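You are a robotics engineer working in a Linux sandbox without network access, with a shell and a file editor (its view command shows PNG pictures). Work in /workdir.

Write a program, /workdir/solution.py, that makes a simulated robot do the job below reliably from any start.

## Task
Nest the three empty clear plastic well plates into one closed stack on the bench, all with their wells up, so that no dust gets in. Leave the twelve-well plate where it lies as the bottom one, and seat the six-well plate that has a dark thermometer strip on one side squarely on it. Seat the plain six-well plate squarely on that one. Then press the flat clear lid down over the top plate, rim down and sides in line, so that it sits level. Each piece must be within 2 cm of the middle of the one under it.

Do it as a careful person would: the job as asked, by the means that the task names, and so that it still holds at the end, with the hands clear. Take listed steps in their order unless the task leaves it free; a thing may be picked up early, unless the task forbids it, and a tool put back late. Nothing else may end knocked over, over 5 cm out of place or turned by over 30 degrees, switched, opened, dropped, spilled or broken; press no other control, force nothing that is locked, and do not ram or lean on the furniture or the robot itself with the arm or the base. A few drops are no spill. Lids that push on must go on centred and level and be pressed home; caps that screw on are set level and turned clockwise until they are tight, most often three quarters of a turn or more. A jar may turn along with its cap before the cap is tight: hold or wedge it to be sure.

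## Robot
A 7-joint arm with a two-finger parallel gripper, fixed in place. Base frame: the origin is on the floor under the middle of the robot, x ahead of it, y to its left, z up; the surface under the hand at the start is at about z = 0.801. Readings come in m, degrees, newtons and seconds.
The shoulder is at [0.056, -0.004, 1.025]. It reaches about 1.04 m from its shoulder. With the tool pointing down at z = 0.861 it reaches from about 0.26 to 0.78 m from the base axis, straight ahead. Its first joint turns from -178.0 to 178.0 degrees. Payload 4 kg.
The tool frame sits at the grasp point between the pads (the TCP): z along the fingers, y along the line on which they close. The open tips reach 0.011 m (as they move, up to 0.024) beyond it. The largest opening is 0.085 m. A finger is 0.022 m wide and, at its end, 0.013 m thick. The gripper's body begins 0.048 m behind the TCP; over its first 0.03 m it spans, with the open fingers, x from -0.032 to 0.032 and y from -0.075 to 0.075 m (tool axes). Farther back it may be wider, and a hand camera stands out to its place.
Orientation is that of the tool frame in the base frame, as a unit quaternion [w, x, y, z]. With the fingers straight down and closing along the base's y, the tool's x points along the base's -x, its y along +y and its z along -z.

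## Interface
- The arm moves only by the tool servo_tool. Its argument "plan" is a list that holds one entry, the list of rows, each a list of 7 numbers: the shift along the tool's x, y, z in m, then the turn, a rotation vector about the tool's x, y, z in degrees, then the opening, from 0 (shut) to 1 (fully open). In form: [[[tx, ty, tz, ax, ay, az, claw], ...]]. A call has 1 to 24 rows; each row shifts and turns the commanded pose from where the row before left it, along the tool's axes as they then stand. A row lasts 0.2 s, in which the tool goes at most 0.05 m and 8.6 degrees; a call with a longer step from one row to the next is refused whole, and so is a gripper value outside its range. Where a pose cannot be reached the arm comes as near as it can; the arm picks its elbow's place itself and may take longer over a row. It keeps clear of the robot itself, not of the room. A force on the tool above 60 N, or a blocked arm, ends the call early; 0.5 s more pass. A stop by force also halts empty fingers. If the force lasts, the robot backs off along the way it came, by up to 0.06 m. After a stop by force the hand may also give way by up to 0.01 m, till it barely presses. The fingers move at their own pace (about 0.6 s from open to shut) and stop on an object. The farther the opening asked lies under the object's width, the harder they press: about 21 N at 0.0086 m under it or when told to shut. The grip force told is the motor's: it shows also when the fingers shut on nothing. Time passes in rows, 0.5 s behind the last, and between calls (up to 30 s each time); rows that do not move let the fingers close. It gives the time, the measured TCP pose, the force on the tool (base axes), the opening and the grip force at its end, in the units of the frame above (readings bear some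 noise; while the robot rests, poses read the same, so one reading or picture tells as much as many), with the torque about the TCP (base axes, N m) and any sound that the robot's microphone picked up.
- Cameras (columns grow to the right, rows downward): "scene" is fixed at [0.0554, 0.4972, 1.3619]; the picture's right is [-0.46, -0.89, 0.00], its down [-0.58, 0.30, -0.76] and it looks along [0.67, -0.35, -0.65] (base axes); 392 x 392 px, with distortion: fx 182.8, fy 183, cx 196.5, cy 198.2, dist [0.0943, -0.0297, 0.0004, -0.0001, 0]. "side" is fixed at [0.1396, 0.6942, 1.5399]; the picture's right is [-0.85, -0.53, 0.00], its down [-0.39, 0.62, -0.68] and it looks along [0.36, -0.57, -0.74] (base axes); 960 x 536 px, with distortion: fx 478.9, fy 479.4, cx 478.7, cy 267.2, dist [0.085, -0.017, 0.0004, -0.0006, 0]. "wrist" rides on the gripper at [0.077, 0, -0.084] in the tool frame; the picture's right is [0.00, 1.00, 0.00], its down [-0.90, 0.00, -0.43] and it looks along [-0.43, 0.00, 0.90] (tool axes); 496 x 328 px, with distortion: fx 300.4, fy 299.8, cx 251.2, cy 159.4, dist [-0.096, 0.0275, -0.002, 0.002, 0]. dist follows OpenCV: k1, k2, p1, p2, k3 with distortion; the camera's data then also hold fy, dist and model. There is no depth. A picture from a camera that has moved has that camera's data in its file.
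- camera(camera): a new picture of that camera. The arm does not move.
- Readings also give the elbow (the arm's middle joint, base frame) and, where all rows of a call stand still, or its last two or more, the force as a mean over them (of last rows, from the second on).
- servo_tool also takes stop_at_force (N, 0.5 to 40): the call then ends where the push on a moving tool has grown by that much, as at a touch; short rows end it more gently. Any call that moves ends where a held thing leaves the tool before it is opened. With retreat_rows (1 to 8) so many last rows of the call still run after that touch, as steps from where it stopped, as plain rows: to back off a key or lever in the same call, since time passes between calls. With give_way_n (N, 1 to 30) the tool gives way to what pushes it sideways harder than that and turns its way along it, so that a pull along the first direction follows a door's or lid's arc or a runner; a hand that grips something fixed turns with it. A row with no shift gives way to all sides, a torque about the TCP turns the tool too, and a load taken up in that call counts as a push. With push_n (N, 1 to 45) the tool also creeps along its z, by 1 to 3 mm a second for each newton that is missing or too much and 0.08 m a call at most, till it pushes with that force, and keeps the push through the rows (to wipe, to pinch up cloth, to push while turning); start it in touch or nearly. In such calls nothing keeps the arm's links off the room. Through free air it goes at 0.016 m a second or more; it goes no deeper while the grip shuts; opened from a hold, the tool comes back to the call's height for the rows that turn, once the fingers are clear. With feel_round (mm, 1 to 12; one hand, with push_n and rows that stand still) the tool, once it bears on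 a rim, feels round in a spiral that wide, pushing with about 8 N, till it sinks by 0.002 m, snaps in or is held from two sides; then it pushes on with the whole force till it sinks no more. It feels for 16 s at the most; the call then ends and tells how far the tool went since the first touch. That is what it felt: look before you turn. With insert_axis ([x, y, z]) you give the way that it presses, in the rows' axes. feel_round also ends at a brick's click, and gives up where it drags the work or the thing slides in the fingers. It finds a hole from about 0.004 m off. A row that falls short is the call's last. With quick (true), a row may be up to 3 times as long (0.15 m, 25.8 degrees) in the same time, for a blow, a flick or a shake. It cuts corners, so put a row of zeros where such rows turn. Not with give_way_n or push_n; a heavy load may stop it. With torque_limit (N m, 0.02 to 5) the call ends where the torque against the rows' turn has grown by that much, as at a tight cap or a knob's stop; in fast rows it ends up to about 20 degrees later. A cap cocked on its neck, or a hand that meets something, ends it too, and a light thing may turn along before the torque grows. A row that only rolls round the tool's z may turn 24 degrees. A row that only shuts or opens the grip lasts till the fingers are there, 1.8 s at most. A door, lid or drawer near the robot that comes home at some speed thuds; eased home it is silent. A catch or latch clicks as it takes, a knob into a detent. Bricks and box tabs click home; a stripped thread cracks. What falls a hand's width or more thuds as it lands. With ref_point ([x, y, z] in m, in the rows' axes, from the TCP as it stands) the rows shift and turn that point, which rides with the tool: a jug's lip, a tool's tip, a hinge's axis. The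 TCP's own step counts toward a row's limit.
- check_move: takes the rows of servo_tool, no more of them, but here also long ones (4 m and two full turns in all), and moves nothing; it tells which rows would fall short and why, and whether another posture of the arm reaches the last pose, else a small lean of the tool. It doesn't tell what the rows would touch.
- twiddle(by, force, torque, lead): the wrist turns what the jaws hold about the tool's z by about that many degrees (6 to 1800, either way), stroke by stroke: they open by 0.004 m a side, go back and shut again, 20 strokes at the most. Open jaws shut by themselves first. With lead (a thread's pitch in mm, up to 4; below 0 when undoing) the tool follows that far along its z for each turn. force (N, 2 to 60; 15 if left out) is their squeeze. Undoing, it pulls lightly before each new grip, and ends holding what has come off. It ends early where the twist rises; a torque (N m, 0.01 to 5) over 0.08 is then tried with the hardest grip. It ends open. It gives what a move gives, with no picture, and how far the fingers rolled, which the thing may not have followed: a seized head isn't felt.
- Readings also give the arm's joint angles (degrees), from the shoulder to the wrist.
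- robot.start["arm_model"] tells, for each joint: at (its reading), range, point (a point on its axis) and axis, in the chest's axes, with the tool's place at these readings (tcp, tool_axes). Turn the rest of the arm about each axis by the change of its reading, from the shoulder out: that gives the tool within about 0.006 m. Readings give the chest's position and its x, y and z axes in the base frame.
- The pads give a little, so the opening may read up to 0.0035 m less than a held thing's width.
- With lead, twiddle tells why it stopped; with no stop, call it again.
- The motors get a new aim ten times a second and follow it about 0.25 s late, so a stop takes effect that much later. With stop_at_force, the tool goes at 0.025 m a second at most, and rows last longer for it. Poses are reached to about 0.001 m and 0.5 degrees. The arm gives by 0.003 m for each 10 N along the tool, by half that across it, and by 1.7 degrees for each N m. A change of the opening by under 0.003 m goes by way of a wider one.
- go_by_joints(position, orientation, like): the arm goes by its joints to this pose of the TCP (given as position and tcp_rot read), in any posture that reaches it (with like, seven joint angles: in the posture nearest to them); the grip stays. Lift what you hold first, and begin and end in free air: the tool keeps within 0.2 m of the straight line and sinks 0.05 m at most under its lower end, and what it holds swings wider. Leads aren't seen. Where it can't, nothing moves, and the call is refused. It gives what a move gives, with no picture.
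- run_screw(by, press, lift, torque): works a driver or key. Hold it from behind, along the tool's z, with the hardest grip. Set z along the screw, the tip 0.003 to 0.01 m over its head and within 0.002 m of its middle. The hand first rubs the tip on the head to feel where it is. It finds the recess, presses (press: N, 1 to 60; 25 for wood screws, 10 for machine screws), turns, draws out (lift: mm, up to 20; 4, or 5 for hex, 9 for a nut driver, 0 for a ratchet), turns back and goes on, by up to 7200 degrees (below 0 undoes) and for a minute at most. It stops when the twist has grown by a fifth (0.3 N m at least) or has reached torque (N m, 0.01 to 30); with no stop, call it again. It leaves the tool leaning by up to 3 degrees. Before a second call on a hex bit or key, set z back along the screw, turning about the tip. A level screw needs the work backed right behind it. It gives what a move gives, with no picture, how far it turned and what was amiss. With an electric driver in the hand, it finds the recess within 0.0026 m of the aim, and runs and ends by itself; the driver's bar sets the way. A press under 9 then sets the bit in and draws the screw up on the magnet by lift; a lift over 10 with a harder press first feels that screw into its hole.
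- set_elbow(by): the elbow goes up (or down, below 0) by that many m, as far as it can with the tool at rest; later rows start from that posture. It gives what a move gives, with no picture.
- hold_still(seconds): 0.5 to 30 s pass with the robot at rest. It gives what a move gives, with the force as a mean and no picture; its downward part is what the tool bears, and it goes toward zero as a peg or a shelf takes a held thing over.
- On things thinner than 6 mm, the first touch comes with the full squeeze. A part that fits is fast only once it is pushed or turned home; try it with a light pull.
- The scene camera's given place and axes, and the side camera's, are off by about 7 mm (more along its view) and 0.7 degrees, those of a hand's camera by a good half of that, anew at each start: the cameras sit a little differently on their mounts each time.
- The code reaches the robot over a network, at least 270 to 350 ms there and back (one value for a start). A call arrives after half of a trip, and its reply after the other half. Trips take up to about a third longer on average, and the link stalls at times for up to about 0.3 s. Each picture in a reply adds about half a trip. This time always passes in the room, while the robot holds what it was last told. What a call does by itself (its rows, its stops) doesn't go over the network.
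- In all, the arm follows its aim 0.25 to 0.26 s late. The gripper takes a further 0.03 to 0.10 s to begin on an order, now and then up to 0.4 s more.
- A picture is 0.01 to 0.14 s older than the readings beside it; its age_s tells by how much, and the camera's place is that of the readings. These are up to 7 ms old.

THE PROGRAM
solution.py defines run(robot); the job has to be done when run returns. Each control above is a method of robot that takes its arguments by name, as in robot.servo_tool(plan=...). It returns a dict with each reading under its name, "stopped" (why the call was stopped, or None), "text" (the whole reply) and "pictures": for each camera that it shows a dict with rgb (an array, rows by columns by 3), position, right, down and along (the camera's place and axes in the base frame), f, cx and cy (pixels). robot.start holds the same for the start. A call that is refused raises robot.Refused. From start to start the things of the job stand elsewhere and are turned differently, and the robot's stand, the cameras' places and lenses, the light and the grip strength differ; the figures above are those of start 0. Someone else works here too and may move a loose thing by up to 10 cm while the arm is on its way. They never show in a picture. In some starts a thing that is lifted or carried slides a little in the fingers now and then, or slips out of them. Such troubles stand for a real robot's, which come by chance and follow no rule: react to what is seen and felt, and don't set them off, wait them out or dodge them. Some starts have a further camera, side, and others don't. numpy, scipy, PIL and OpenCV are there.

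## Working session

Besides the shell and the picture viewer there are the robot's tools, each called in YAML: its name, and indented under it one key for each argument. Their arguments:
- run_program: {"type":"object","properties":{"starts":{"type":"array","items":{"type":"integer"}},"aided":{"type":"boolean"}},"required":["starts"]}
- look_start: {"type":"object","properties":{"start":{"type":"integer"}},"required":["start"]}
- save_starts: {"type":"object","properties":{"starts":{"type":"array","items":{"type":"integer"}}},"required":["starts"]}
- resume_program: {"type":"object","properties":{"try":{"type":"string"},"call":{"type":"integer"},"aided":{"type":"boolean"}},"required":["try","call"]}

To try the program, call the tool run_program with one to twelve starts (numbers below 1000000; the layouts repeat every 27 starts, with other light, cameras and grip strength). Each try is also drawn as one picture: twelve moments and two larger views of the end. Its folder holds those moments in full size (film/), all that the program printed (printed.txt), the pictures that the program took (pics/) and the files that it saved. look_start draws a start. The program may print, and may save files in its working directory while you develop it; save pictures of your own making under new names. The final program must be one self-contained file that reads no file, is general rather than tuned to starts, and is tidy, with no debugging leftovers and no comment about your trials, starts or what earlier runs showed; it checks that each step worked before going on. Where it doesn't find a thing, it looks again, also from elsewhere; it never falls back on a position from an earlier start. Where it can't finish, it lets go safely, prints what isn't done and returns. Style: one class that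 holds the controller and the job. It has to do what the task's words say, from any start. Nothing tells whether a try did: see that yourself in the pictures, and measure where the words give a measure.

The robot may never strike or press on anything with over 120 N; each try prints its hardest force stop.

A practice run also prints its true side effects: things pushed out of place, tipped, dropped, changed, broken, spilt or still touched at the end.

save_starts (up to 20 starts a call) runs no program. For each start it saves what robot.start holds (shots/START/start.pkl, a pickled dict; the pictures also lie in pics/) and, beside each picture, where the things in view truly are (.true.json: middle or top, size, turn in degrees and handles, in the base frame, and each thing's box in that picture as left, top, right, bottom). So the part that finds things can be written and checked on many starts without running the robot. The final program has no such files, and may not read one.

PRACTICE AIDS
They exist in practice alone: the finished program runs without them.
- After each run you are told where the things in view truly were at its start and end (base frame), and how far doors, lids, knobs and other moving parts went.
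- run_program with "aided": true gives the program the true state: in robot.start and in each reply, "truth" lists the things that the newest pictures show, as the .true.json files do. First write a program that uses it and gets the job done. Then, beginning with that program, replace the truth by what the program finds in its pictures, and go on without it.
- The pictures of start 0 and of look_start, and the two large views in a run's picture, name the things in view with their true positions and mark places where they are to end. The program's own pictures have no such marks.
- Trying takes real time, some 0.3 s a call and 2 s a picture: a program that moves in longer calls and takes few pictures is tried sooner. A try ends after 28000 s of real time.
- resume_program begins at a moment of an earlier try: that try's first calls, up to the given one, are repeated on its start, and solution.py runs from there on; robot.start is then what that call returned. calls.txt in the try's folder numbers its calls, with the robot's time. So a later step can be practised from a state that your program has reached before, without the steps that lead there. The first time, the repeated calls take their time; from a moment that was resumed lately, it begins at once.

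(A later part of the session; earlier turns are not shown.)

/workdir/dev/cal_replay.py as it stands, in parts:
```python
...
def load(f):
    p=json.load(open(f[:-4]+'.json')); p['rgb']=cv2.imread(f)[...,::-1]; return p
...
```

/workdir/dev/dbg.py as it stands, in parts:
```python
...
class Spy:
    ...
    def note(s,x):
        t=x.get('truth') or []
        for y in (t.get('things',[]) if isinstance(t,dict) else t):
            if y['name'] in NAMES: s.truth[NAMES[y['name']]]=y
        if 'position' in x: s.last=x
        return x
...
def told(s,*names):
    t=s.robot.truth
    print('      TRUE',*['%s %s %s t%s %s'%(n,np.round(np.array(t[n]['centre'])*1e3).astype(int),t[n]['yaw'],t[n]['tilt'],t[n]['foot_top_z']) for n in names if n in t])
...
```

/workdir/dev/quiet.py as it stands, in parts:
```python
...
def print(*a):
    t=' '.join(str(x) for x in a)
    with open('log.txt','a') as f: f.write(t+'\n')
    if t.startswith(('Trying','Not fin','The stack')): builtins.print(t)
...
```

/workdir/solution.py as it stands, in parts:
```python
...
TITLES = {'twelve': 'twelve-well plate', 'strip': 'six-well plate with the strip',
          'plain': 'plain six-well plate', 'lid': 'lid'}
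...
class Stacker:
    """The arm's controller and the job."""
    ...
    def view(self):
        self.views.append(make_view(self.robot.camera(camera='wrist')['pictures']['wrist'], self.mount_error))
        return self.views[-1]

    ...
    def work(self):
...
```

```bash
cd /workdir; ls runs/064_start4008 runs/064_start4008/pics | head -120; cut -c1-200 runs/064_start4008/calls.txt | head -260
```

```text
runs/064_start4008:
calls.txt
film
film.png
pics
printed.txt
solution.py

runs/064_start4008/pics:
000_scene.json
000_scene.png
000_side.json
000_side.png
000_wrist.json
000_wrist.png
002_wrist.json
002_wrist.png
005_wrist.json
005_wrist.png
009_wrist.json
009_wrist.png
012_wrist.json
012_wrist.png
014_wrist.json
014_wrist.png
017_wrist.json
017_wrist.png
021_wrist.json
021_wrist.png
023_wrist.json
023_wrist.png
026_wrist.json
026_wrist.png
033_wrist.json
033_wrist.png
042_wrist.json
042_wrist.png
045_wrist.json
045_wrist.png
060_wrist.json
060_wrist.png
065_wrist.json
065_wrist.png
075_wrist.json
075_wrist.png
090_wrist.json
090_wrist.png
093_wrist.json
093_wrist.png
111_wrist.json
111_wrist.png
114_wrist.json
114_wrist.png
117_wrist.json
117_wrist.png
119_wrist.json
119_wrist.png
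121_wrist.json
121_wrist.png
124_wrist.json
124_wrist.png
126_wrist.json
126_wrist.png
128_wrist.json
128_wrist.png
131_wrist.json
131_wrist.png
139_wrist.json
139_wrist.png
144_wrist.json
144_wrist.png
163_wrist.json
163_wrist.png
166_wrist.json
166_wrist.png
179_wrist.json
179_wrist.png
193_wrist.json
193_wrist.png
207_wrist.json
207_wrist.png
1 3.5 s servo_tool
2 3.9 s camera
3 8.2 s servo_tool
4 8.5 s camera
5 16.2 s servo_tool
6 17.9 s servo_tool
7 18.2 s camera
8 23.6 s servo_tool
9 23.9 s camera
10 28.6 s servo_tool
11 28.9 s camera
12 33.5 s servo_tool
13 33.9 s camera
14 41.8 s servo_tool
15 43.3 s servo_tool
16 43.6 s camera
17 46.6 s servo_tool
18 47.0 s camera
19 49.6 s servo_tool
20 50.0 s camera
21 52.0 s servo_tool
22 54.6 s servo_tool
23 56.5 s servo_tool
24 58.0 s servo_tool
25 59.6 s servo_tool
26 60.0 s camera
27 61.3 s servo_tool
28 62.7 s servo_tool
29 65.2 s servo_tool
30 68.2 s servo_tool
31 69.2 s servo_tool
32 70.8 s servo_tool
33 71.2 s camera
34 74.4 s servo_tool
35 74.7 s camera
36 77.4 s servo_tool
37 80.0 s servo_tool
38 81.5 s servo_tool
39 82.9 s servo_tool
40 84.5 s servo_tool
41 86.0 s servo_tool
42 87.5 s servo_tool
43 89.0 s servo_tool
44 90.9 s servo_tool
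45 92.3 s servo_tool
46 93.8 s servo_tool
47 94.1 s camera
48 95.4 s servo_tool
49 96.8 s servo_tool
50 99.6 s servo_tool
51 100.0 s camera
52 105.0 s servo_tool
53 106.5 s servo_tool
54 108.0 s servo_tool
55 109.5 s servo_tool
56 111.4 s servo_tool
57 113.0 s servo_tool
58 114.4 s servo_tool
59 114.8 s camera
60 124.3 s servo_tool
61 126.2 s servo_tool
62 127.7 s servo_tool
63 129.2 s servo_tool
64 130.6 s servo_tool
65 132.1 s servo_tool
66 133.6 s servo_tool
67 135.2 s servo_tool
68 137.0 s servo_tool
69 138.5 s servo_tool
70 139.9 s servo_tool
71 140.3 s camera
72 141.8 s servo_tool
73 143.2 s servo_tool
74 143.6 s camera
75 146.5 s servo_tool
76 147.9 s servo_tool
77 149.4 s servo_tool
78 150.9 s servo_tool
79 152.3 s servo_tool
80 153.8 s servo_tool
81 155.6 s servo_tool
82 157.8 s servo_tool
83 159.4 s servo_tool
84 160.7 s servo_tool
85 162.2 s servo_tool
86 163.8 s servo_tool
87 165.6 s servo_tool
88 167.1 s servo_tool
89 167.5 s camera
90 172.0 s servo_tool
91 174.2 s set_elbow
92 174.7 s camera
93 177.6 s servo_tool
94 177.9 s camera
95 181.4 s servo_tool
96 181.8 s camera
97 185.4 s servo_tool
98 185.7 s camera
99 189.2 s servo_tool
100 189.7 s camera
101 193.3 s servo_tool
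102 193.6 s camera
103 197.2 s servo_tool
104 197.6 s camera
105 201.3 s servo_tool
106 201.7 s camera
107 203.8 s servo_tool
108 206.4 s servo_tool
109 208.0 s servo_tool
110 209.9 s servo_tool
111 211.4 s servo_tool
112 212.9 s servo_tool
113 213.2 s camera
114 214.6 s servo_tool
115 215.8 s servo_tool
116 218.4 s servo_tool
117 222.5 s servo_tool
118 222.9 s camera
119 225.7 s servo_tool
120 227.3 s servo_tool
121 228.8 s servo_tool
122 230.3 s servo_tool
123 231.8 s servo_tool
124 233.3 s servo_tool
125 234.8 s servo_tool
126 236.5 s servo_tool
127 238.3 s servo_tool
128 240.4 s servo_tool
129 242.1 s servo_tool
130 243.2 s servo_tool
131 244.7 s servo_tool
132 246.3 s servo_tool
133 248.0 s servo_tool
134 249.4 s servo_tool
135 249.8 s camera
136 253.1 s servo_tool
137 253.4 s camera
138 257.4 s servo_tool
139 259.0 s servo_tool
140 262.5 s servo_tool
141 264.1 s servo_tool
142 265.5 s servo_tool
143 266.9 s servo_tool
144 268.5 s servo_tool
145 271.3 s servo_tool
146 273.7 s servo_tool
147 276.7 s servo_tool
148 279.9 s servo_tool
149 280.3 s camera
150 283.7 s servo_tool
151 285.2 s servo_tool
152 286.6 s servo_tool
153 289.3 s servo_tool
154 290.8 s servo_tool
155 296.4 s servo_tool
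156 298.6 s servo_tool
157 300.1 s servo_tool
158 301.4 s servo_tool
159 303.0 s servo_tool
160 305.0 s servo_tool
161 305.5 s camera
162 310.0 s servo_tool
163 312.6 s servo_tool
164 316.5 s servo_tool
165 317.5 s servo_tool
166 318.7 s servo_tool
167 322.8 s servo_tool
168 325.5 s servo_tool
169 329.4 s servo_tool
170 330.5 s servo_tool
171 331.8 s servo_tool
172 333.9 s servo_tool
173 334.4 s camera
174 336.3 s servo_tool
175 339.1 s servo_tool
176 340.9 s servo_tool
177 343.3 s servo_tool
178 345.6 s servo_tool
179 346.7 s servo_tool
180 349.0 s servo_tool
```

View /workdir/runs/064_start4008/film.png

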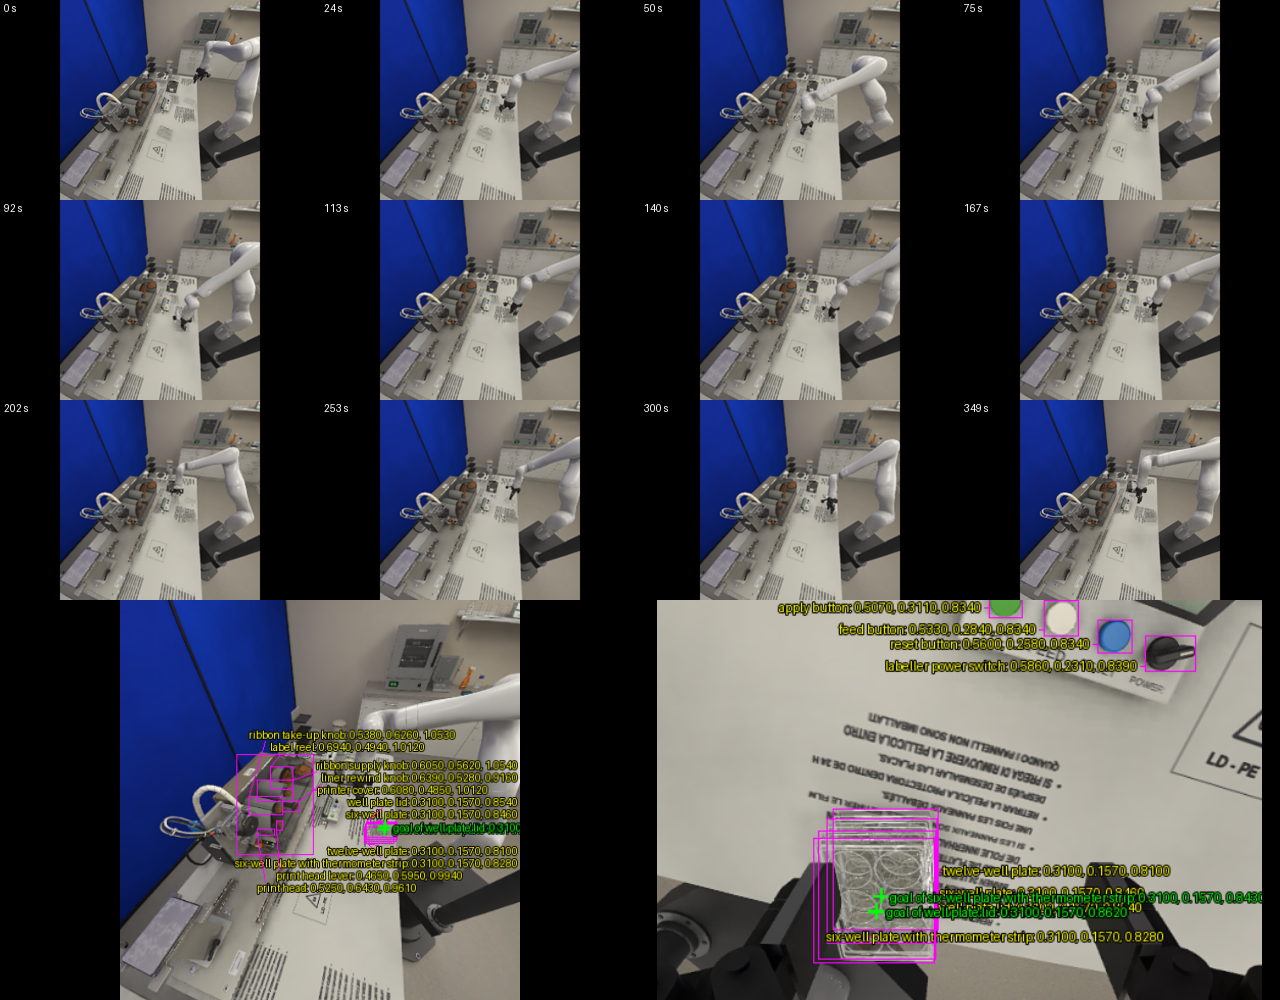

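```bash
cd /workdir; cat dev/mk.sh; cat dev/final.sh; cat dev/quiet.py; ls dev; ls runs/064_start4008/film; ls runs | tail -30
```

```text
#!/bin/bash
# mk.sh driver.py [snapshot]
cd /workdir; cat src/[a-h]_*.py dev/dbg.py > solution.py
[ -n "$2" ] && { echo "STATE='$(base64 -w0 $2)'" >> solution.py; python -c "import pickle;print('call',pickle.load(open('$2','rb'))['call'])"; }
cat dev/$1 >> solution.py; python -m py_compile solution.py
#!/bin/bash
cd /workdir; python - <<'P'
import glob,re
text=''.join(open(f).read() for f in sorted(glob.glob('src/[a-h]_*.py')))
text=''.join(l for l in text.splitlines(True) if not l.rstrip().endswith('#D'))
open('solution.py','w').write(text.rstrip('\n')+'\n\n\ndef run(robot):\n    Stacker(robot).work()\n')
P
python -m py_compile solution.py; wc solution.py; python -m pyflakes solution.py 2>/dev/null; awk 'length>125' solution.py | wc -l; grep -n "print(" solution.py
import builtins
def print(*a):
    t=' '.join(str(x) for x in a)
    with open('log.txt','a') as f: f.write(t+'\n')
    if t.startswith(('Trying','Not fin','The stack')): builtins.print(t)
def run(robot):
    s=Stacker(Spy(robot)); s.work(); s.view(); s.told(*TITLES)
base.py
bench2.py
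bench3.py
bench4.py
bench_lid.pkl
bench_lid.py
bench_mk.py
bench_show.py
bench_show2.py
cal2.py
cal3.py
cal_replay.py
dbg.py
e1.py
e2.py
e3.py
e4.py
e5.py
e6.py
e7.py
e8.py
ed.py
final.sh
fit0.py
full.py
g1.py
g10.py
g11.py
g12.py
g2.py
g3.py
g4.py
g5.py
g6.py
g7.py
g8.py
g9.py
maps.py
mk.sh
mont.py
off.py
quiet.py
t1.py
t10.py
t11.py
t12.py
t13.py
t14.py
t15.py
t16.py
t17.py
t18.py
t19.py
t2.py
t3.py
t4.py
t47.py
t48.py
t5.py
t6.py
t7.py
t8.py
t9.py
var1.py
vis.py
x.py
00_0s.png
01_24s.png
02_50s.png
03_75s.png
04_92s.png
05_113s.png
06_140s.png
07_167s.png
08_202s.png
09_253s.png
10_300s.png
11_349s.png
061_start188
061_start215
062_start188
062_start242
062_start269
062_start296
063_start3001
063_start3003
063_start3005
063_start3008
063_start3010
063_start3012
063_start3014
063_start3017
063_start3019
063_start3021
063_start3023
063_start3050
064_start3012
064_start4000
064_start4001
064_start4002
064_start4003
064_start4004
064_start4005
064_start4006
064_start4007
064_start4008
064_start4009
064_start4010
```

```bash
cd /workdir; cat dev/mont.py; cat dev/dbg.py; python - <<'P'
import json,glob
for f in sorted(glob.glob('runs/064_start4008/pics/*wrist.json')):
    d=json.load(open(f)); print(f[-14:], [round(v,3) for v in d['position']], [round(v,2) for v in d['along']], {k:d[k] for k in d if k in('time','call')})
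P
```

```text
import sys,cv2,numpy as np,glob
# mont.py out cols scale files...
out,cols,sc=sys.argv[1],int(sys.argv[2]),float(sys.argv[3]); fs=sys.argv[4:]
ims=[]
for f in fs:
    im=cv2.imread(f); im=cv2.resize(im,None,fx=sc,fy=sc,interpolation=cv2.INTER_CUBIC if sc>1 else cv2.INTER_AREA)
    cv2.putText(im,'/'.join(f.split('/')[-3:])[-34:],(3,14),0,0.45,(0,0,255),1); ims.append(im)
h=max(i.shape[0] for i in ims); w=max(i.shape[1] for i in ims)
rows=(len(ims)+cols-1)//cols; M=np.zeros((rows*h,cols*w,3),np.uint8)
for k,im in enumerate(ims): M[k//cols*h:k//cols*h+im.shape[0],k%cols*w:k%cols*w+im.shape[1]]=im
cv2.imwrite(out,M)


import pickle, time
np.set_printoptions(suppress=True,precision=2,linewidth=170)
NAMES={'six-well plate with thermometer strip':'strip','twelve-well plate':'twelve','six-well plate':'plain','well plate lid':'lid'}
class Spy:
    def __init__(s,r): s.r=r; s.start=r.start; s.Refused=r.Refused; s.truth={}; s.n=0; s.calls=0; s.tag='v'; s.note(r.start)
    def note(s,x):
        t=x.get('truth') or []
        for y in (t.get('things',[]) if isinstance(t,dict) else t):
            if y['name'] in NAMES: s.truth[NAMES[y['name']]]=y
        if 'position' in x: s.last=x
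        return x
    def camera(s,camera):
        x=s.note(s.r.camera(camera=camera)); s.calls+=1
        if camera=='wrist':
            pickle.dump(dict(x['pictures'][camera],truth=dict(s.truth),seen=[NAMES[y['name']] for y in (x.get('truth') or []) if y['name'] in NAMES] if isinstance(x.get('truth'),list) else None,tcp=s.last['position'],rot=s.last['tcp_rot'],w=s.last['gripper_width']),open(f'{s.n:03d}_{s.tag}.pkl','wb')); s.n+=1
        return x
    def __getattr__(s,k):
        def f(**kw):
            s.calls+=1; return s.note(getattr(s.r,k)(**kw))
        return f
def tpose(t): return shift(*t['centre'][:2],t['foot_top_z'][0])@turn(z=t['yaw'])
def xy(T): return np.array([T[0,3]*1000,T[1,3]*1000,T[2,3]*1000,heading(T)]).round(1)
def log(s,tag,ref=None):
    ref=s.aim if ref is None else ref; d=parts_of(DOWN@inv(ref)@s.tool()@DOWN)*[1e3,1e3,1e3,1,1,1]; R=(ref@DOWN)[:3,:3]
    print('%5.0f %-8s'%(s.now['time'],tag),d.round(1),'F',(s.force()@R).round(1),'M',(np.array(s.now['moment'])@R).round(2),'w %.1f'%(s.now['gripper_width']*1e3),'STOP' if s.now['stopped'] else '',*[s.now[k] for k in s.now if 'sound' in k or 'heard' in k])
def told(s,*names):
    t=s.robot.truth
    print('      TRUE',*['%s %s %s t%s %s'%(n,np.round(np.array(t[n]['centre'])*1e3).astype(int),t[n]['yaw'],t[n]['tilt'],t[n]['foot_top_z']) for n in names if n in t])
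def snap(s,tag):
    st=dict(call=s.robot.calls,mount=s.mount,mount_error=s.mount_error,place=s.place,stack=s.stack,upset=s.upset,held=s.held,grasp=s.grasp,aim=s.aim,opening=s.opening,shoulder=s.shoulder,hints=s.hints)
    pickle.dump(st,open('snap_%s.st'%tag,'wb')); print('SNAP',tag,s.robot.calls)
def restore(robot):
    import base64
    st=pickle.loads(base64.b64decode(STATE)); r=Spy(robot); r.calls=st.pop('call'); s=Stacker.__new__(Stacker); s.__dict__.update(st)
    s.robot=r; s.now=r.hold_still(seconds=0.5); s.views=deque(maxlen=12); s.stations=cycle(s.survey_spots()); s.corners=cycle((0,180)); s.upset=st.get("upset"); s.plain_darkness=.2; return s
try: Stacker.log=log; Stacker.told=told; Stacker.snap=snap
except NameError: pass
000_wrist.json [0.457, -0.097, 1.114] [0.43, 0.0, -0.9] {}
002_wrist.json [0.247, 0.233, 1.119] [0.15, 0.35, -0.92] {}
005_wrist.json [0.283, 0.097, 0.971] [0.21, 0.38, -0.9] {}
009_wrist.json [0.372, 0.222, 0.975] [-0.29, -0.32, -0.9] {}
012_wrist.json [0.423, 0.184, 0.994] [-0.42, 0.09, -0.9] {}
014_wrist.json [0.305, 0.079, 1.015] [-0.13, 0.41, -0.9] {}
017_wrist.json [0.268, 0.108, 0.975] [0.29, 0.32, -0.9] {}
021_wrist.json [0.358, 0.503, 0.97] [-0.35, -0.25, -0.9] {}
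023_wrist.json [0.401, 0.436, 0.975] [-0.35, -0.25, -0.9] {}
026_wrist.json [0.358, 0.502, 0.97] [-0.35, -0.25, -0.9] {}
033_wrist.json [0.355, 0.502, 0.916] [-0.35, -0.25, -0.9] {}
042_wrist.json [0.347, 0.254, 0.969] [-0.22, -0.38, -0.9] {}
045_wrist.json [0.314, 0.353, 0.97] [-0.26, -0.35, -0.9] {}
060_wrist.json [0.315, 0.349, 0.915] [-0.26, -0.34, -0.9] {}
065_wrist.json [0.355, 0.229, 0.971] [-0.21, -0.38, -0.9] {}
075_wrist.json [0.355, 0.226, 0.968] [-0.21, -0.38, -0.9] {}
090_wrist.json [0.354, 0.226, 0.933] [-0.21, -0.38, -0.9] {}
093_wrist.json [0.354, 0.229, 0.968] [-0.21, -0.38, -0.9] {}
111_wrist.json [0.352, 0.225, 0.987] [-0.2, -0.38, -0.9] {}
114_wrist.json [0.335, -0.123, 1.12] [0.3, -0.24, -0.92] {}
117_wrist.json [0.248, -0.232, 1.122] [0.17, -0.35, -0.92] {}
119_wrist.json [0.298, -0.451, 1.04] [0.14, -0.52, -0.84] {}
121_wrist.json [0.424, -0.356, 1.04] [0.29, -0.46, -0.84] {}
124_wrist.json [0.513, -0.226, 1.042] [0.41, -0.35, -0.84] {}
126_wrist.json [0.56, -0.075, 1.043] [0.5, -0.2, -0.84] {}
128_wrist.json [0.557, 0.085, 1.04] [0.54, -0.04, -0.84] {}
131_wrist.json [0.523, 0.175, 0.97] [0.36, -0.25, -0.9] {}
139_wrist.json [0.524, 0.175, 0.915] [0.36, -0.25, -0.9] {}
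144_wrist.json [0.35, 0.226, 0.988] [-0.2, -0.38, -0.9] {}
163_wrist.json [0.351, 0.225, 1.006] [-0.2, -0.38, -0.9] {}
166_wrist.json [0.542, 0.029, 0.971] [-0.38, -0.2, -0.9] {}
179_wrist.json [0.349, 0.225, 1.006] [-0.21, -0.38, -0.9] {}
193_wrist.json [0.351, 0.225, 1.005] [-0.21, -0.38, -0.9] {}
207_wrist.json [0.35, 0.226, 1.009] [-0.21, -0.38, -0.9] {}
```

```bash
cd /workdir; R=runs/064_start4008/pics; python dev/mont.py v/m.png 4 0.65 $R/026_wrist.png $R/033_wrist.png $R/042_wrist.png $R/045_wrist.png $R/060_wrist.png $R/065_wrist.png $R/075_wrist.png $R/090_wrist.png $R/093_wrist.png $R/111_wrist.png $R/131_wrist.png $R/139_wrist.png $R/144_wrist.png $R/163_wrist.png $R/166_wrist.png $R/179_wrist.png
```

```text
(no output)
```

View /workdir/v/m.png

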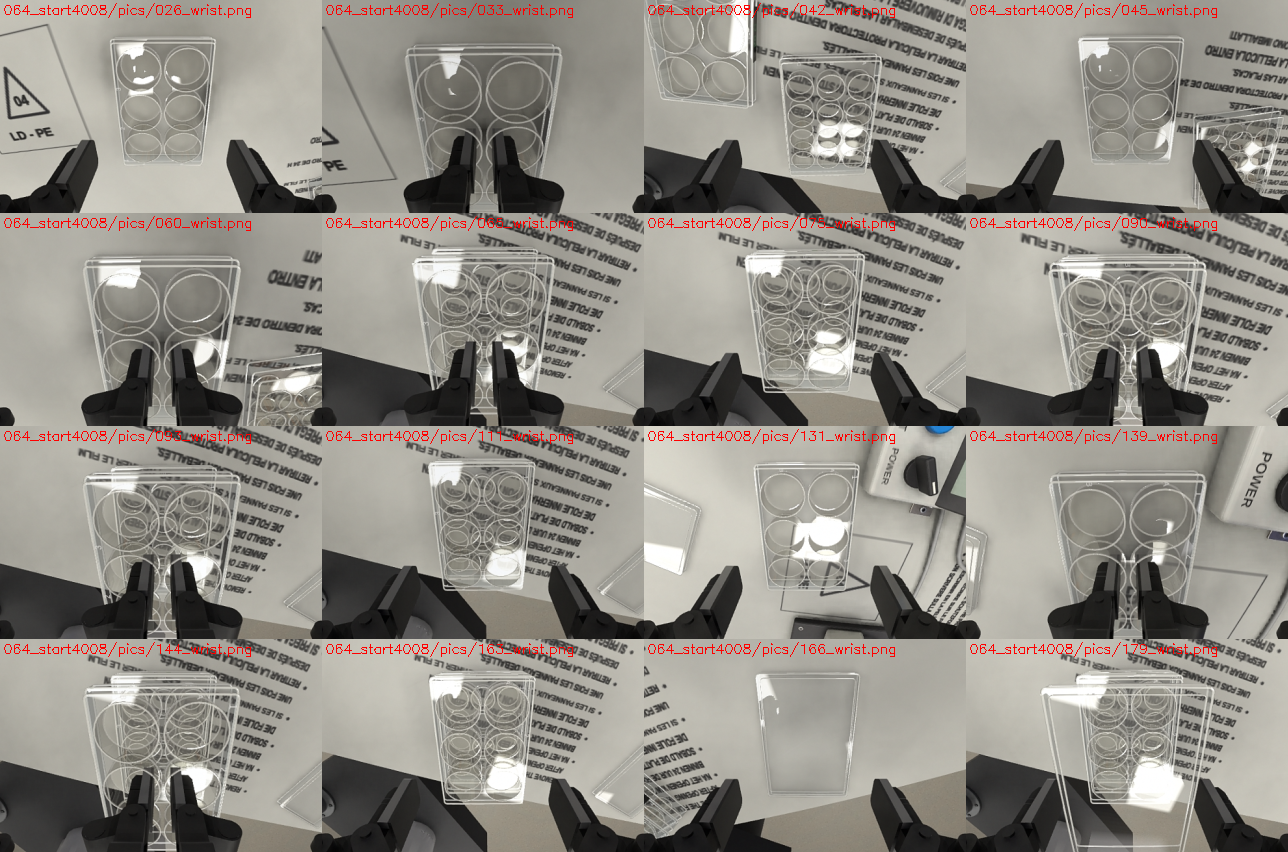

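```bash
cd /workdir; cp solution.py solution_12of12.py; grep -n "#D" src/*.py | cut -c1-220; cat > dev/trace.py <<'P'
import builtins, sys
def print(*a):
    t=' '.join(str(x) for x in a)
    with open('log.txt','a') as f: f.write(t+'\n')
    if t.startswith(('Trying','Not fin','The stack')): builtins.print(t)
class Tr(Spy):
    def servo_tool(s,**kw):
        s.calls+=1; x=s.note(s.r.servo_tool(**kw))
        f=sys._getframe(1); names=[]
        while f and len(names)<4: names.append(f.f_code.co_name); f=f.f_back
        print('  #%d %.0f'%(s.calls,x['time']),'/'.join(names[1:][::-1]),len(kw['plan'][0]),'rows',np.round(np.array(x['position'])*1e3,1),'F',np.round(x['wrist_force'],1),'w %.1f'%(x['gripper_width']*1e3),'J',np.round(x['joint angles']).astype(int),(x['stopped'] or '')[:70])
        return x
def run(robot):
    s=Stacker(Tr(robot)); s.work(); s.view(); s.told(*TITLES)
P
dev/mk.sh trace.py
```

```text
src/c_motion.py:52:                print('SHORT', miss, self.now['joint angles'])  #D
src/c_motion.py:132:        if self.now['joint angles'][5] < 15: print('   WRIST', self.now['time'], self.now['joint angles'])  #D
src/c_motion.py:144:        print('   POSTURE', self.now['joint angles'])  #D
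src/d_find.py:108:            print('   inspect', name, *['%.2f %s t%.0f' % (f, xy(p), tilt(p)) for f, p in found[:1]])  #D
src/d_find.py:130:            print('   strip', darkness, sight)  #D
src/d_find.py:186:        print('   cal', error[:3] * 1e3, np.degrees(error[3:]), np.array([score(view, EDGES[name], pose) for view in views]))  #D
src/e_plates.py:9:        print('   grasp %.2f' % score(view, edges, pose), parts_of(DOWN @ inv(tool) @ pose) * [1e3, 1e3, 1e3, 1, 1, 1])  #D
src/e_plates.py:29:        self.log('slid')  #D
src/e_plates.py:61:        print('   pinch %.2f' % (self.grasp[2, 3] * 1e3))  #D
src/e_plates.py:98:                self.log('press', seated)  #D
src/e_plates.py:120:        print('   misfit %.2f %.2f' % (score(view, EDGES[under], base), score(view, EDGES[name], pose)), miss * [1e3, 1e3, 1e3, 1, 1, 1])  #D
src/f_lid.py:20:            self.log('tips %.1f %.1f' % (first * 1e3, second * 1e3))  #D
src/f_lid.py:25:        print('   tips %.1f %.1f F %.1f w %.1f' % (first * 1e3, second * 1e3, self.force()[2], self.now['gripper_width'] * 1e3))  #D
src/f_lid.py:26:        self.view(); self.told('lid'); print('   seen', xy(pose), 'tool', parts_of(inv(pose) @ self.tool() @ DOWN) * [1e3, 1e3, 1e3, 1, 1, 1], ahead, side)  #D
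src/f_lid.py:65:        self.log('on', upright)  #D
src/f_lid.py:68:        print('   joints', self.now['joint angles'], 'side', side)  #D
src/f_lid.py:70:            self.log('stuck', start); print(self.now['stopped'], self.now['joint angles']); self.view(); self.told('lid', 'plain')  #D
src/f_lid.py:73:        self.log('rolled')  #D
src/f_lid.py:105:            print('   proud %.1f' % (proud * 1e3), self.now['text'][-300:] if 'click' in self.now['text'] else '')  #D
src/f_lid.py:134:            self.view(); self.told('lid', 'plain')  #D
src/f_lid.py:141:            self.view(); self.told('lid', 'plain')  #D
src/g_job.py:26:                print('   at', self.now['time'], xy(self.tool()), self.now['gripper_width']); self.view(); self.told('strip', 'plain', 'lid')  #D
src/g_job.py:39:                print('== stacked', name, self.now['time'])  #D
```

run_program:
  starts: [4008]
  aided: true

```text
start 4008: the program ran to its end; ended at 275 s after 139 calls; force stops 0; side effects: none; picture: runs/065_start4008/film.png
truly, at the start (base frame, m): six-well plate with thermometer strip middle [0.295, 0.455, 0.81], turned 36.0 degrees; twelve-well plate middle [0.319, 0.161, 0.81], turned -119.0 degrees; six-well plate middle [0.589, 0.13, 0.81], turned -35.0 degrees; well plate lid middle [0.476, -0.008, 0.805], turned 28.0 degrees; labeller power switch middle [0.586, 0.231, 0.839], turned to 60.0 degrees (shut 0.0, open 60.0); read button middle [0.873, -0.12, 0.814], slid to -0.0 (shut 0.0, open 0.004); reset button middle [0.56, 0.258, 0.834], slid to -0.0 (shut 0.0, open 0.004); feed button middle [0.533, 0.284, 0.834], slid to -0.0 (shut 0.0, open 0.004)
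truly, at the end (base frame, m): six-well plate with thermometer strip middle [0.315, 0.159, 0.828], turned 61.0 degrees; twelve-well plate middle [0.315, 0.159, 0.81], turned -119.0 degrees; six-well plate middle [0.315, 0.159, 0.846], turned -119.0 degrees; well plate lid middle [0.314, 0.159, 0.854], turned 61.0 degrees; apply button middle [0.507, 0.311, 0.834], slid to -0.0 (shut 0.0, open 0.004); feed button middle [0.533, 0.284, 0.834], slid to -0.0 (shut 0.0, open 0.004); reset button middle [0.56, 0.258, 0.834], slid to -0.0 (shut 0.0, open 0.004); labeller power switch middle [0.586, 0.231, 0.839], turned to 60.0 degrees (shut 0.0, open 60.0); printer cover middle [0.608, 0.485, 1.012], turned to -0.0 degrees (shut 0.0, open 165.0); print head lever middle [0.465, 0.595, 0.994], turned to -0.0 degrees (shut 0.0, open 85.0); liner rewind knob middle [0.639, 0.528, 0.916], turned to 0.0 degrees (shut 0.0, open 360.0); ribbon supply knob middle [0.605, 0.562, 1.054], turned to 0.0 degrees (shut 0.0, open 360.0); label reel middle [0.694, 0.494, 1.012], turned -45.0 degrees; ribbon take-up knob middle [0.538, 0.626, 1.053], turned to 0.0 degrees (shut 0.0, open 360.0); print head middle [0.525, 0.643, 0.961], slid to -0.0 (shut 0.0, open 0.01)
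truly, parts that move: labeller power switch turns from 0 (shut) to 60 (open) degrees: 60 at the start, 60 to 60 on the way, 60 at the end; read button slides from 0 (shut) to 4 (open) mm: -0 at the start, -0 to -0 on the way, -0 at the end; reset button slides from 0 (shut) to 4 (open) mm: -0 at the start, -0 to -0 on the way, -0 at the end; feed button slides from 0 (shut) to 4 (open) mm: -0 at the start, -0 to -0 on the way, -0 at the end; apply button slides from 0 (shut) to 4 (open) mm: -0 at the start, -0 to -0 on the way, -0 at the end; print head lever turns from 0 (shut) to 85 (open) degrees: -0 at the start, -0 to -0 on the way, -0 at the end; printer cover turns from 0 (shut) to 165 (open) degrees: -0 at the start, -0 to -0 on the way, -0 at the end; ribbon take-up knob turns from 0 (shut) to 360 (open) degrees: 0 at the start, 0 to 0 on the way, 0 at the end
The stack is closed.
```

```bash
cd /workdir; cat > solution.py <<'P'
def run(robot):
    s=robot.start
    print(s.get('text','')[:1200])
    print({k:s[k] for k in s if k in('time','position','tcp_rot','wrist_force','gripper_width','stopped','joint angles','elbow')})
P
grep -n "" runs/065_start4008/log.txt | sed -n 18,62p | cut -c1-190
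```

```text
18:  #19 48 find/bears_strip/travel 8 rows [296.5 456.2 885. ] F [ 0.2 -0.4  0.6] w 85.3 J [ 49  39 -23  86  17  59 -40] 
19:  #21 50 add_plate/take_plate/set_jaws 2 rows [296.4 456.2 884.9] F [ 0.1 -0.8 -0.3] w 25.9 J [ 49  39 -23  86  17  59 -40] 
20:  #22 53 take_plate/approach/move 6 rows [294.7 454.5 852.7] F [ 0.  -1.5 -0.7] w 25.9 J [ 49  41 -22  88  18  54 -41] 
21:  #23 55 add_plate/take_plate/move 5 rows [293.2 456.6 830.6] F [0. 0. 0.] w 25.9 J [ 50  43 -21  89  18  52 -42] 
22:  #24 56 add_plate/take_plate/set_jaws 2 rows [293.3 456.5 830.8] F [-0.5 -0.1 -0.6] w 15.9 J [ 50  43 -21  89  18  52 -42] 
23:  #25 58 add_plate/take_plate/set_jaws 2 rows [293.2 456.5 830.7] F [ 0.7 -0.1  0.2] w 11.7 J [ 50  43 -21  89  18  52 -42] 
24:   pinch 30.70
25:   grasp 0.83 [ -1.09   0.43 -30.75  -0.16  -0.    -0.02]
26:  #27 59 add_plate/bring_out/move 1 rows [293.5 456.3 831.8] F [-0.5 -0.9  0.6] w 11.7 J [ 50  43 -21  89  18  52 -42] 
27:  #28 61 bring_out/rise/move 3 rows [294.  455.5 840.8] F [-1.4  0.  -0.3] w 11.7 J [ 50  42 -21  89  18  53 -41] 
28:  #29 63 add_plate/bring_out/travel 8 rows [244.5 357.6 909.5] F [ 0.4  0.5 -1. ] w 11.7 J [ 44  24 -25 106  13  53 -39] 
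29:  #30 67 inspect/look_over/travel 13 rows [317.6 160.8 885.4] F [-0.2 -0.4 -0.6] w 11.7 J [  9  16 -28 125  11  41  17] 
30:   inspect twelve 0.61 [318.4 161.2 800.   61.1] t0
31:   grasp 0.72 [ -0.81   0.45 -36.1   -0.06  -0.24  -0.03]
32:  #32 70 seat_plate/approach/move 5 rows [319.1 155.  864.5] F [-0.2  0.4  0.1] w 11.7 J [  3  19 -30 127  10  36  21] 
33:  #33 71 seat_plate/approach/move 3 rows [319.2 155.  864.4] F [0.1 0.6 0.6] w 11.7 J [  3  19 -30 127  10  36  22] 
34:  #34 73 add_plate/seat_plate/move 3 rows [319.5 155.3 858.4] F [ 0.3 -0.4 -0.6] w 11.7 J [  3  20 -30 128  11  35  21] 
35:  #35 75 attempt/add_plate/seat_plate 5 rows [315.8 167.4 854.4] F [0.  0.1 1.6] w 11.7 J [ 11  21 -27 127  15  35  12] 
36:  #36 77 add_plate/seat_plate/press 6 rows [315.8 167.4 854.4] F [-1.3 -0.7  6.1] w 11.7 J [ 11  21 -27 127  15  35  12] 
37:   77 press    [-5.2 -4.8  0.3 -0.5 -0.1  0. ] F [0.4 0.  4.8] M [ 0.   -0.01  0.03] w 11.7 
38:  #37 78 add_plate/seat_plate/move 4 rows [317.6 160.4 854.4] F [-0.5  0.2  4.6] w 11.7 J [ 10  20 -27 128  15  35  14] 
39:  #38 80 add_plate/release_plate/move 1 rows [318.  159.9 854.6] F [-0.2  0.2  0.1] w 11.7 J [ 10  20 -27 128  15  35  14] 
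40:  #39 81 add_plate/release_plate/set_jaws 2 rows [318.  160.  854.7] F [ 0.3 -0.5  0.6] w 26.2 J [ 10  20 -26 128  15  35  13] 
41:  #40 83 add_plate/release_plate/move 4 rows [316.4 160.1 878.8] F [-0.3  0.1 -0.1] w 26.2 J [  8  17 -28 126  12  40  16] 
42:  #41 85 add_plate/check_seat/set_jaws 2 rows [316.4 160.1 878.5] F [ 0.9 -0.4 -1. ] w 85.2 J [  8  17 -28 126  12  40  16] 
43:  #42 86 check_seat/look_over/travel 3 rows [316.3 162.  902.4] F [-0.3  0.  -0.7] w 85.2 J [  7  14 -30 124  10  45  18] 
44:   misfit 0.56 0.68 [-0.15  0.03  0.42  0.04 -0.05 -0.01]
45:== stacked strip 86.2
46:  #44 91 guesses/wide_view/travel 16 rows [ 391.1 -168.5 1031.4] F [-0.4  0.1  1.1] w 85.2 J [-78  31 -78  94  29  83 138] 
47:  #47 97 guesses/wide_view/travel 6 rows [ 280.2 -300.3 1030.3] F [1.2 0.2 0. ] w 85.2 J [-68  13 -17  96   3  75 165] 
48:  #49 101 guesses/wide_view/travel 10 rows [ 316.8 -537.2  964.6] F [-0.3 -0.1  0. ] w 85.2 J [-69  38 -10  68   9  67 162] 
49:  #51 105 guesses/wide_view/travel 10 rows [ 469.5 -430.1  964.8] F [0.  0.3 0.1] w 85.2 J [-53  38 -14  69  11  67 160] 
50:  #53 109 guesses/wide_view/travel 10 rows [ 580.8 -283.9  967.6] F [0.2 0.3 0. ] w 85.2 J [-38  38 -19  69  15  68 158] 
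51:  #55 113 guesses/wide_view/travel 10 rows [ 639.7 -108.8  968.3] F [0.6 0.6 0. ] w 85.2 J [-23  39 -24  69  18  68 156] 
52:  #57 118 guesses/wide_view/travel 10 rows [644.   75.3 967.8] F [ 1.1 -0.3  0.1] w 85.2 J [ -6  39 -28  69  21  69 154] 
53:  #59 122 inspect/look_over/travel 11 rows [586.7 128.5 887.2] F [ 1.   0.2 -0.1] w 85.2 J [  2  41 -20  79  15  62 120] 
54:   inspect plain 0.72 [588.4 130.1 800.  144.8] t0
55:  #61 126 add_plate/take_plate/set_jaws 2 rows [587.1 128.5 886.3] F [ 0.4  0.  -0.1] w 25.8 J [  2  41 -20  79  15  62 120] 
56:  #62 128 take_plate/approach/move 6 rows [586.9 129.3 853.1] F [-0.3 -0.2 -0.6] w 25.8 J [  3  44 -20  81  16  57 119] 
57:  #63 130 take_plate/approach/move 3 rows [588.4 129.7 852.1] F [ 1.7  0.4 -0.1] w 25.8 J [  3  44 -20  81  16  58 119] 
58:  #64 132 add_plate/take_plate/move 5 rows [587.4 129.6 831.5] F [-0.1  1.1 -0.3] w 25.8 J [  3  46 -19  82  17  55 118] 
59:  #65 133 add_plate/take_plate/set_jaws 2 rows [587.3 129.5 831.2] F [-1.2 -0.1  0.2] w 15.0 J [  3  46 -19  83  17  55 118] 
60:  #66 134 add_plate/take_plate/set_jaws 2 rows [587.3 129.5 831.3] F [0.2 0.5 0.2] w 12.4 J [  3  46 -19  83  17  55 118] 
61:   pinch 31.30
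62:   grasp 0.82 [ -0.51   0.43 -31.27   0.09   0.07  -0.02]
```

resume_program:
  try: "064_start4008"
  call: 55

```text
start 4008: the program ran to its end; ended at 106 s after 0 calls; force stops 0; side effects: none; picture: runs/066_start4008/film.png
truly, at the start (base frame, m): six-well plate with thermometer strip middle [0.295, 0.455, 0.81], turned 36.0 degrees; twelve-well plate middle [0.319, 0.161, 0.81], turned -119.0 degrees; six-well plate middle [0.589, 0.13, 0.81], turned -35.0 degrees; well plate lid middle [0.476, -0.008, 0.805], turned 28.0 degrees; labeller power switch middle [0.586, 0.231, 0.839], turned to 60.0 degrees (shut 0.0, open 60.0); read button middle [0.873, -0.12, 0.814], slid to -0.0 (shut 0.0, open 0.004); reset button middle [0.56, 0.258, 0.834], slid to -0.0 (shut 0.0, open 0.004); feed button middle [0.533, 0.284, 0.834], slid to -0.0 (shut 0.0, open 0.004)
truly, at the end (base frame, m): six-well plate with thermometer strip middle [0.32, 0.154, 0.83], turned 64.0 degrees; twelve-well plate middle [0.319, 0.161, 0.81], turned -119.0 degrees; six-well plate middle [0.589, 0.13, 0.81], turned -35.0 degrees; well plate lid middle [0.476, -0.008, 0.805], turned 28.0 degrees; apply button middle [0.507, 0.311, 0.834], slid to -0.0 (shut 0.0, open 0.004); feed button middle [0.533, 0.284, 0.834], slid to -0.0 (shut 0.0, open 0.004); reset button middle [0.56, 0.258, 0.834], slid to -0.0 (shut 0.0, open 0.004); labeller power switch middle [0.586, 0.231, 0.839], turned to 60.0 degrees (shut 0.0, open 60.0)
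truly, parts that move: labeller power switch turns from 0 (shut) to 60 (open) degrees: 60 at the start, 60 to 60 on the way, 60 at the end; read button slides from 0 (shut) to 4 (open) mm: -0 at the start, -0 to -0 on the way, -0 at the end; reset button slides from 0 (shut) to 4 (open) mm: -0 at the start, -0 to -0 on the way, -0 at the end; feed button slides from 0 (shut) to 4 (open) mm: -0 at the start, -0 to -0 on the way, -0 at the end; apply button slides from 0 (shut) to 4 (open) mm: -0 at the start, -0 to -0 on the way, -0 at the end; print head lever turns from 0 (shut) to 85 (open) degrees: -0 at the start, -0 to -0 on the way, -0 at the end; printer cover turns from 0 (shut) to 165 (open) degrees: -0 at the start, -0 to -0 on the way, -0 at the end; ribbon take-up knob turns from 0 (shut) to 360 (open) degrees: 0 at the start, 0 to 0 on the way, 0 at the end
time: 105.8
position: [0.3177, 0.1606, 0.8791]
tcp_rot: [0.004, 0.859, 0.511, -0.002]
wrist_force: [0.0, -0.2, -0.9]
moment: [-0.02, -0.01, -0.04]
gripper_width: 0.0001
gripper_force: 30.1
joint angles: [9.8, 16.9, -27.3, 125.4, 12.6, 40.4, 15.7]
elbow: [0.1776, 0.0112, 1.4277]
joints allow a turn about the tool's z of: [290.0, -230.0]
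chest position: [-0.0, -0.0002, 1.0246]
chest axes: [[1.0, 0.0, 0.0], [0.0, 1.0, 0.0], [0.0, 0.0, 1.0]]
{'stopped': None, 'time': 105.8, 'position': [0.3177, 0.1606, 0.8791], 'tcp_rot': [0.004, 0.859, 0.511, -0.002], 'wrist_force': [0.0, -0.2, -0.9], 'gripper_width': 0.0001, 'joint angles': [9.8, 16.9, -27.3, 125.4, 12.6, 40.4, 15.7], 'elbow': [0.1776, 0.0112, 1.4277]}
```

resume_program:
  try: "064_start4008"
  call: 52

```text
start 4008: the program ran to its end; ended at 102 s after 0 calls; force stops 0; side effects: none; picture: runs/067_start4008/film.png
truly, at the start (base frame, m): six-well plate with thermometer strip middle [0.295, 0.455, 0.81], turned 36.0 degrees; twelve-well plate middle [0.319, 0.161, 0.81], turned -119.0 degrees; six-well plate middle [0.589, 0.13, 0.81], turned -35.0 degrees; well plate lid middle [0.476, -0.008, 0.805], turned 28.0 degrees; labeller power switch middle [0.586, 0.231, 0.839], turned to 60.0 degrees (shut 0.0, open 60.0); read button middle [0.873, -0.12, 0.814], slid to -0.0 (shut 0.0, open 0.004); reset button middle [0.56, 0.258, 0.834], slid to -0.0 (shut 0.0, open 0.004); feed button middle [0.533, 0.284, 0.834], slid to -0.0 (shut 0.0, open 0.004)
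truly, at the end (base frame, m): six-well plate with thermometer strip middle [0.32, 0.154, 0.83], turned 64.0 degrees; twelve-well plate middle [0.319, 0.161, 0.81], turned -119.0 degrees; six-well plate middle [0.589, 0.13, 0.81], turned -35.0 degrees; well plate lid middle [0.476, -0.008, 0.805], turned 28.0 degrees; apply button middle [0.507, 0.311, 0.834], slid to -0.0 (shut 0.0, open 0.004); feed button middle [0.533, 0.284, 0.834], slid to -0.0 (shut 0.0, open 0.004); reset button middle [0.56, 0.258, 0.834], slid to -0.0 (shut 0.0, open 0.004); labeller power switch middle [0.586, 0.231, 0.839], turned to 60.0 degrees (shut 0.0, open 60.0)
truly, parts that move: labeller power switch turns from 0 (shut) to 60 (open) degrees: 60 at the start, 60 to 60 on the way, 60 at the end; read button slides from 0 (shut) to 4 (open) mm: -0 at the start, -0 to -0 on the way, -0 at the end; reset button slides from 0 (shut) to 4 (open) mm: -0 at the start, -0 to -0 on the way, -0 at the end; feed button slides from 0 (shut) to 4 (open) mm: -0 at the start, -0 to -0 on the way, -0 at the end; apply button slides from 0 (shut) to 4 (open) mm: -0 at the start, -0 to -0 on the way, -0 at the end; print head lever turns from 0 (shut) to 85 (open) degrees: -0 at the start, -0 to -0 on the way, -0 at the end; printer cover turns from 0 (shut) to 165 (open) degrees: -0 at the start, -0 to -0 on the way, -0 at the end; ribbon take-up knob turns from 0 (shut) to 360 (open) degrees: 0 at the start, 0 to 0 on the way, 0 at the end
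time: 101.5
position: [0.3186, 0.1602, 0.886]
tcp_rot: [0.005, 0.859, 0.512, -0.001]
wrist_force: [0.0, -0.3, -0.9]
moment: [-0.01, -0.01, -0.04]
gripper_width: 0.0001
gripper_force: 30.1
joint angles: [9.2, 16.0, -27.7, 124.8, 11.9, 41.8, 16.7]
elbow: [0.1716, 0.0092, 1.4297]
joints allow a turn about the tool's z of: [290.0, -230.0]
chest position: [-0.0, -0.0002, 1.0246]
chest axes: [[1.0, 0.0, 0.0], [0.0, 1.0, 0.0], [0.0, 0.0, 1.0]]
stopped in row 1: the held thing left the tool; the commanded pose is now the measured one
{'stopped': 'stopped in row 1: the held thing left the tool; the commanded pose is now the measured one', 'time': 101.5, 'position': [0.3186, 0.1602, 0.886], 'tcp_rot': [0.005, 0.859, 0.512, -0.001], 'wrist_force': [0.0, -0.3, -0.9], 'gripper_width': 0.0001, 'joint angles': [9.2, 16.0, -27.7, 124.8, 11.9, 41.8, 16.7], 'elbow': [0.1716, 0.0092, 1.4297]}
```

resume_program:
  try: "064_start4008"
  call: 54

```text
start 4008: the program ran to its end; ended at 104 s after 0 calls; force stops 0; side effects: none; picture: runs/068_start4008/film.png
truly, at the start (base frame, m): six-well plate with thermometer strip middle [0.295, 0.455, 0.81], turned 36.0 degrees; twelve-well plate middle [0.319, 0.161, 0.81], turned -119.0 degrees; six-well plate middle [0.589, 0.13, 0.81], turned -35.0 degrees; well plate lid middle [0.476, -0.008, 0.805], turned 28.0 degrees; labeller power switch middle [0.586, 0.231, 0.839], turned to 60.0 degrees (shut 0.0, open 60.0); read button middle [0.873, -0.12, 0.814], slid to -0.0 (shut 0.0, open 0.004); reset button middle [0.56, 0.258, 0.834], slid to -0.0 (shut 0.0, open 0.004); feed button middle [0.533, 0.284, 0.834], slid to -0.0 (shut 0.0, open 0.004)
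truly, at the end (base frame, m): six-well plate with thermometer strip middle [0.32, 0.154, 0.83], turned 64.0 degrees; twelve-well plate middle [0.319, 0.161, 0.81], turned -119.0 degrees; six-well plate middle [0.589, 0.13, 0.81], turned -35.0 degrees; well plate lid middle [0.476, -0.008, 0.805], turned 28.0 degrees; apply button middle [0.507, 0.311, 0.834], slid to -0.0 (shut 0.0, open 0.004); feed button middle [0.533, 0.284, 0.834], slid to -0.0 (shut 0.0, open 0.004); reset button middle [0.56, 0.258, 0.834], slid to -0.0 (shut 0.0, open 0.004); labeller power switch middle [0.586, 0.231, 0.839], turned to 60.0 degrees (shut 0.0, open 60.0)
truly, parts that move: labeller power switch turns from 0 (shut) to 60 (open) degrees: 60 at the start, 60 to 60 on the way, 60 at the end; read button slides from 0 (shut) to 4 (open) mm: -0 at the start, -0 to -0 on the way, -0 at the end; reset button slides from 0 (shut) to 4 (open) mm: -0 at the start, -0 to -0 on the way, -0 at the end; feed button slides from 0 (shut) to 4 (open) mm: -0 at the start, -0 to -0 on the way, -0 at the end; apply button slides from 0 (shut) to 4 (open) mm: -0 at the start, -0 to -0 on the way, -0 at the end
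time: 104.3
position: [0.3186, 0.1602, 0.8858]
tcp_rot: [0.005, 0.859, 0.512, -0.001]
wrist_force: [0.0, -0.2, -0.9]
mean force: [-0.14, -0.11, -0.39]
moment: [0.01, 0.02, -0.02]
gripper_width: 0.0
gripper_force: 29.8
joint angles: [9.2, 16.1, -27.7, 124.8, 11.9, 41.7, 16.6]
elbow: [0.1733, 0.0145, 1.4306]
joints allow a turn about the tool's z of: [290.0, -230.0]
chest position: [-0.0, -0.0002, 1.0246]
chest axes: [[1.0, 0.0, 0.0], [0.0, 1.0, 0.0], [0.0, 0.0, 1.0]]
{'stopped': None, 'time': 104.3, 'position': [0.3186, 0.1602, 0.8858], 'tcp_rot': [0.005, 0.859, 0.512, -0.001], 'wrist_force': [0.0, -0.2, -0.9], 'gripper_width': 0.0, 'joint angles': [9.2, 16.1, -27.7, 124.8, 11.9, 41.7, 16.6], 'elbow': [0.1733, 0.0145, 1.4306]}
```

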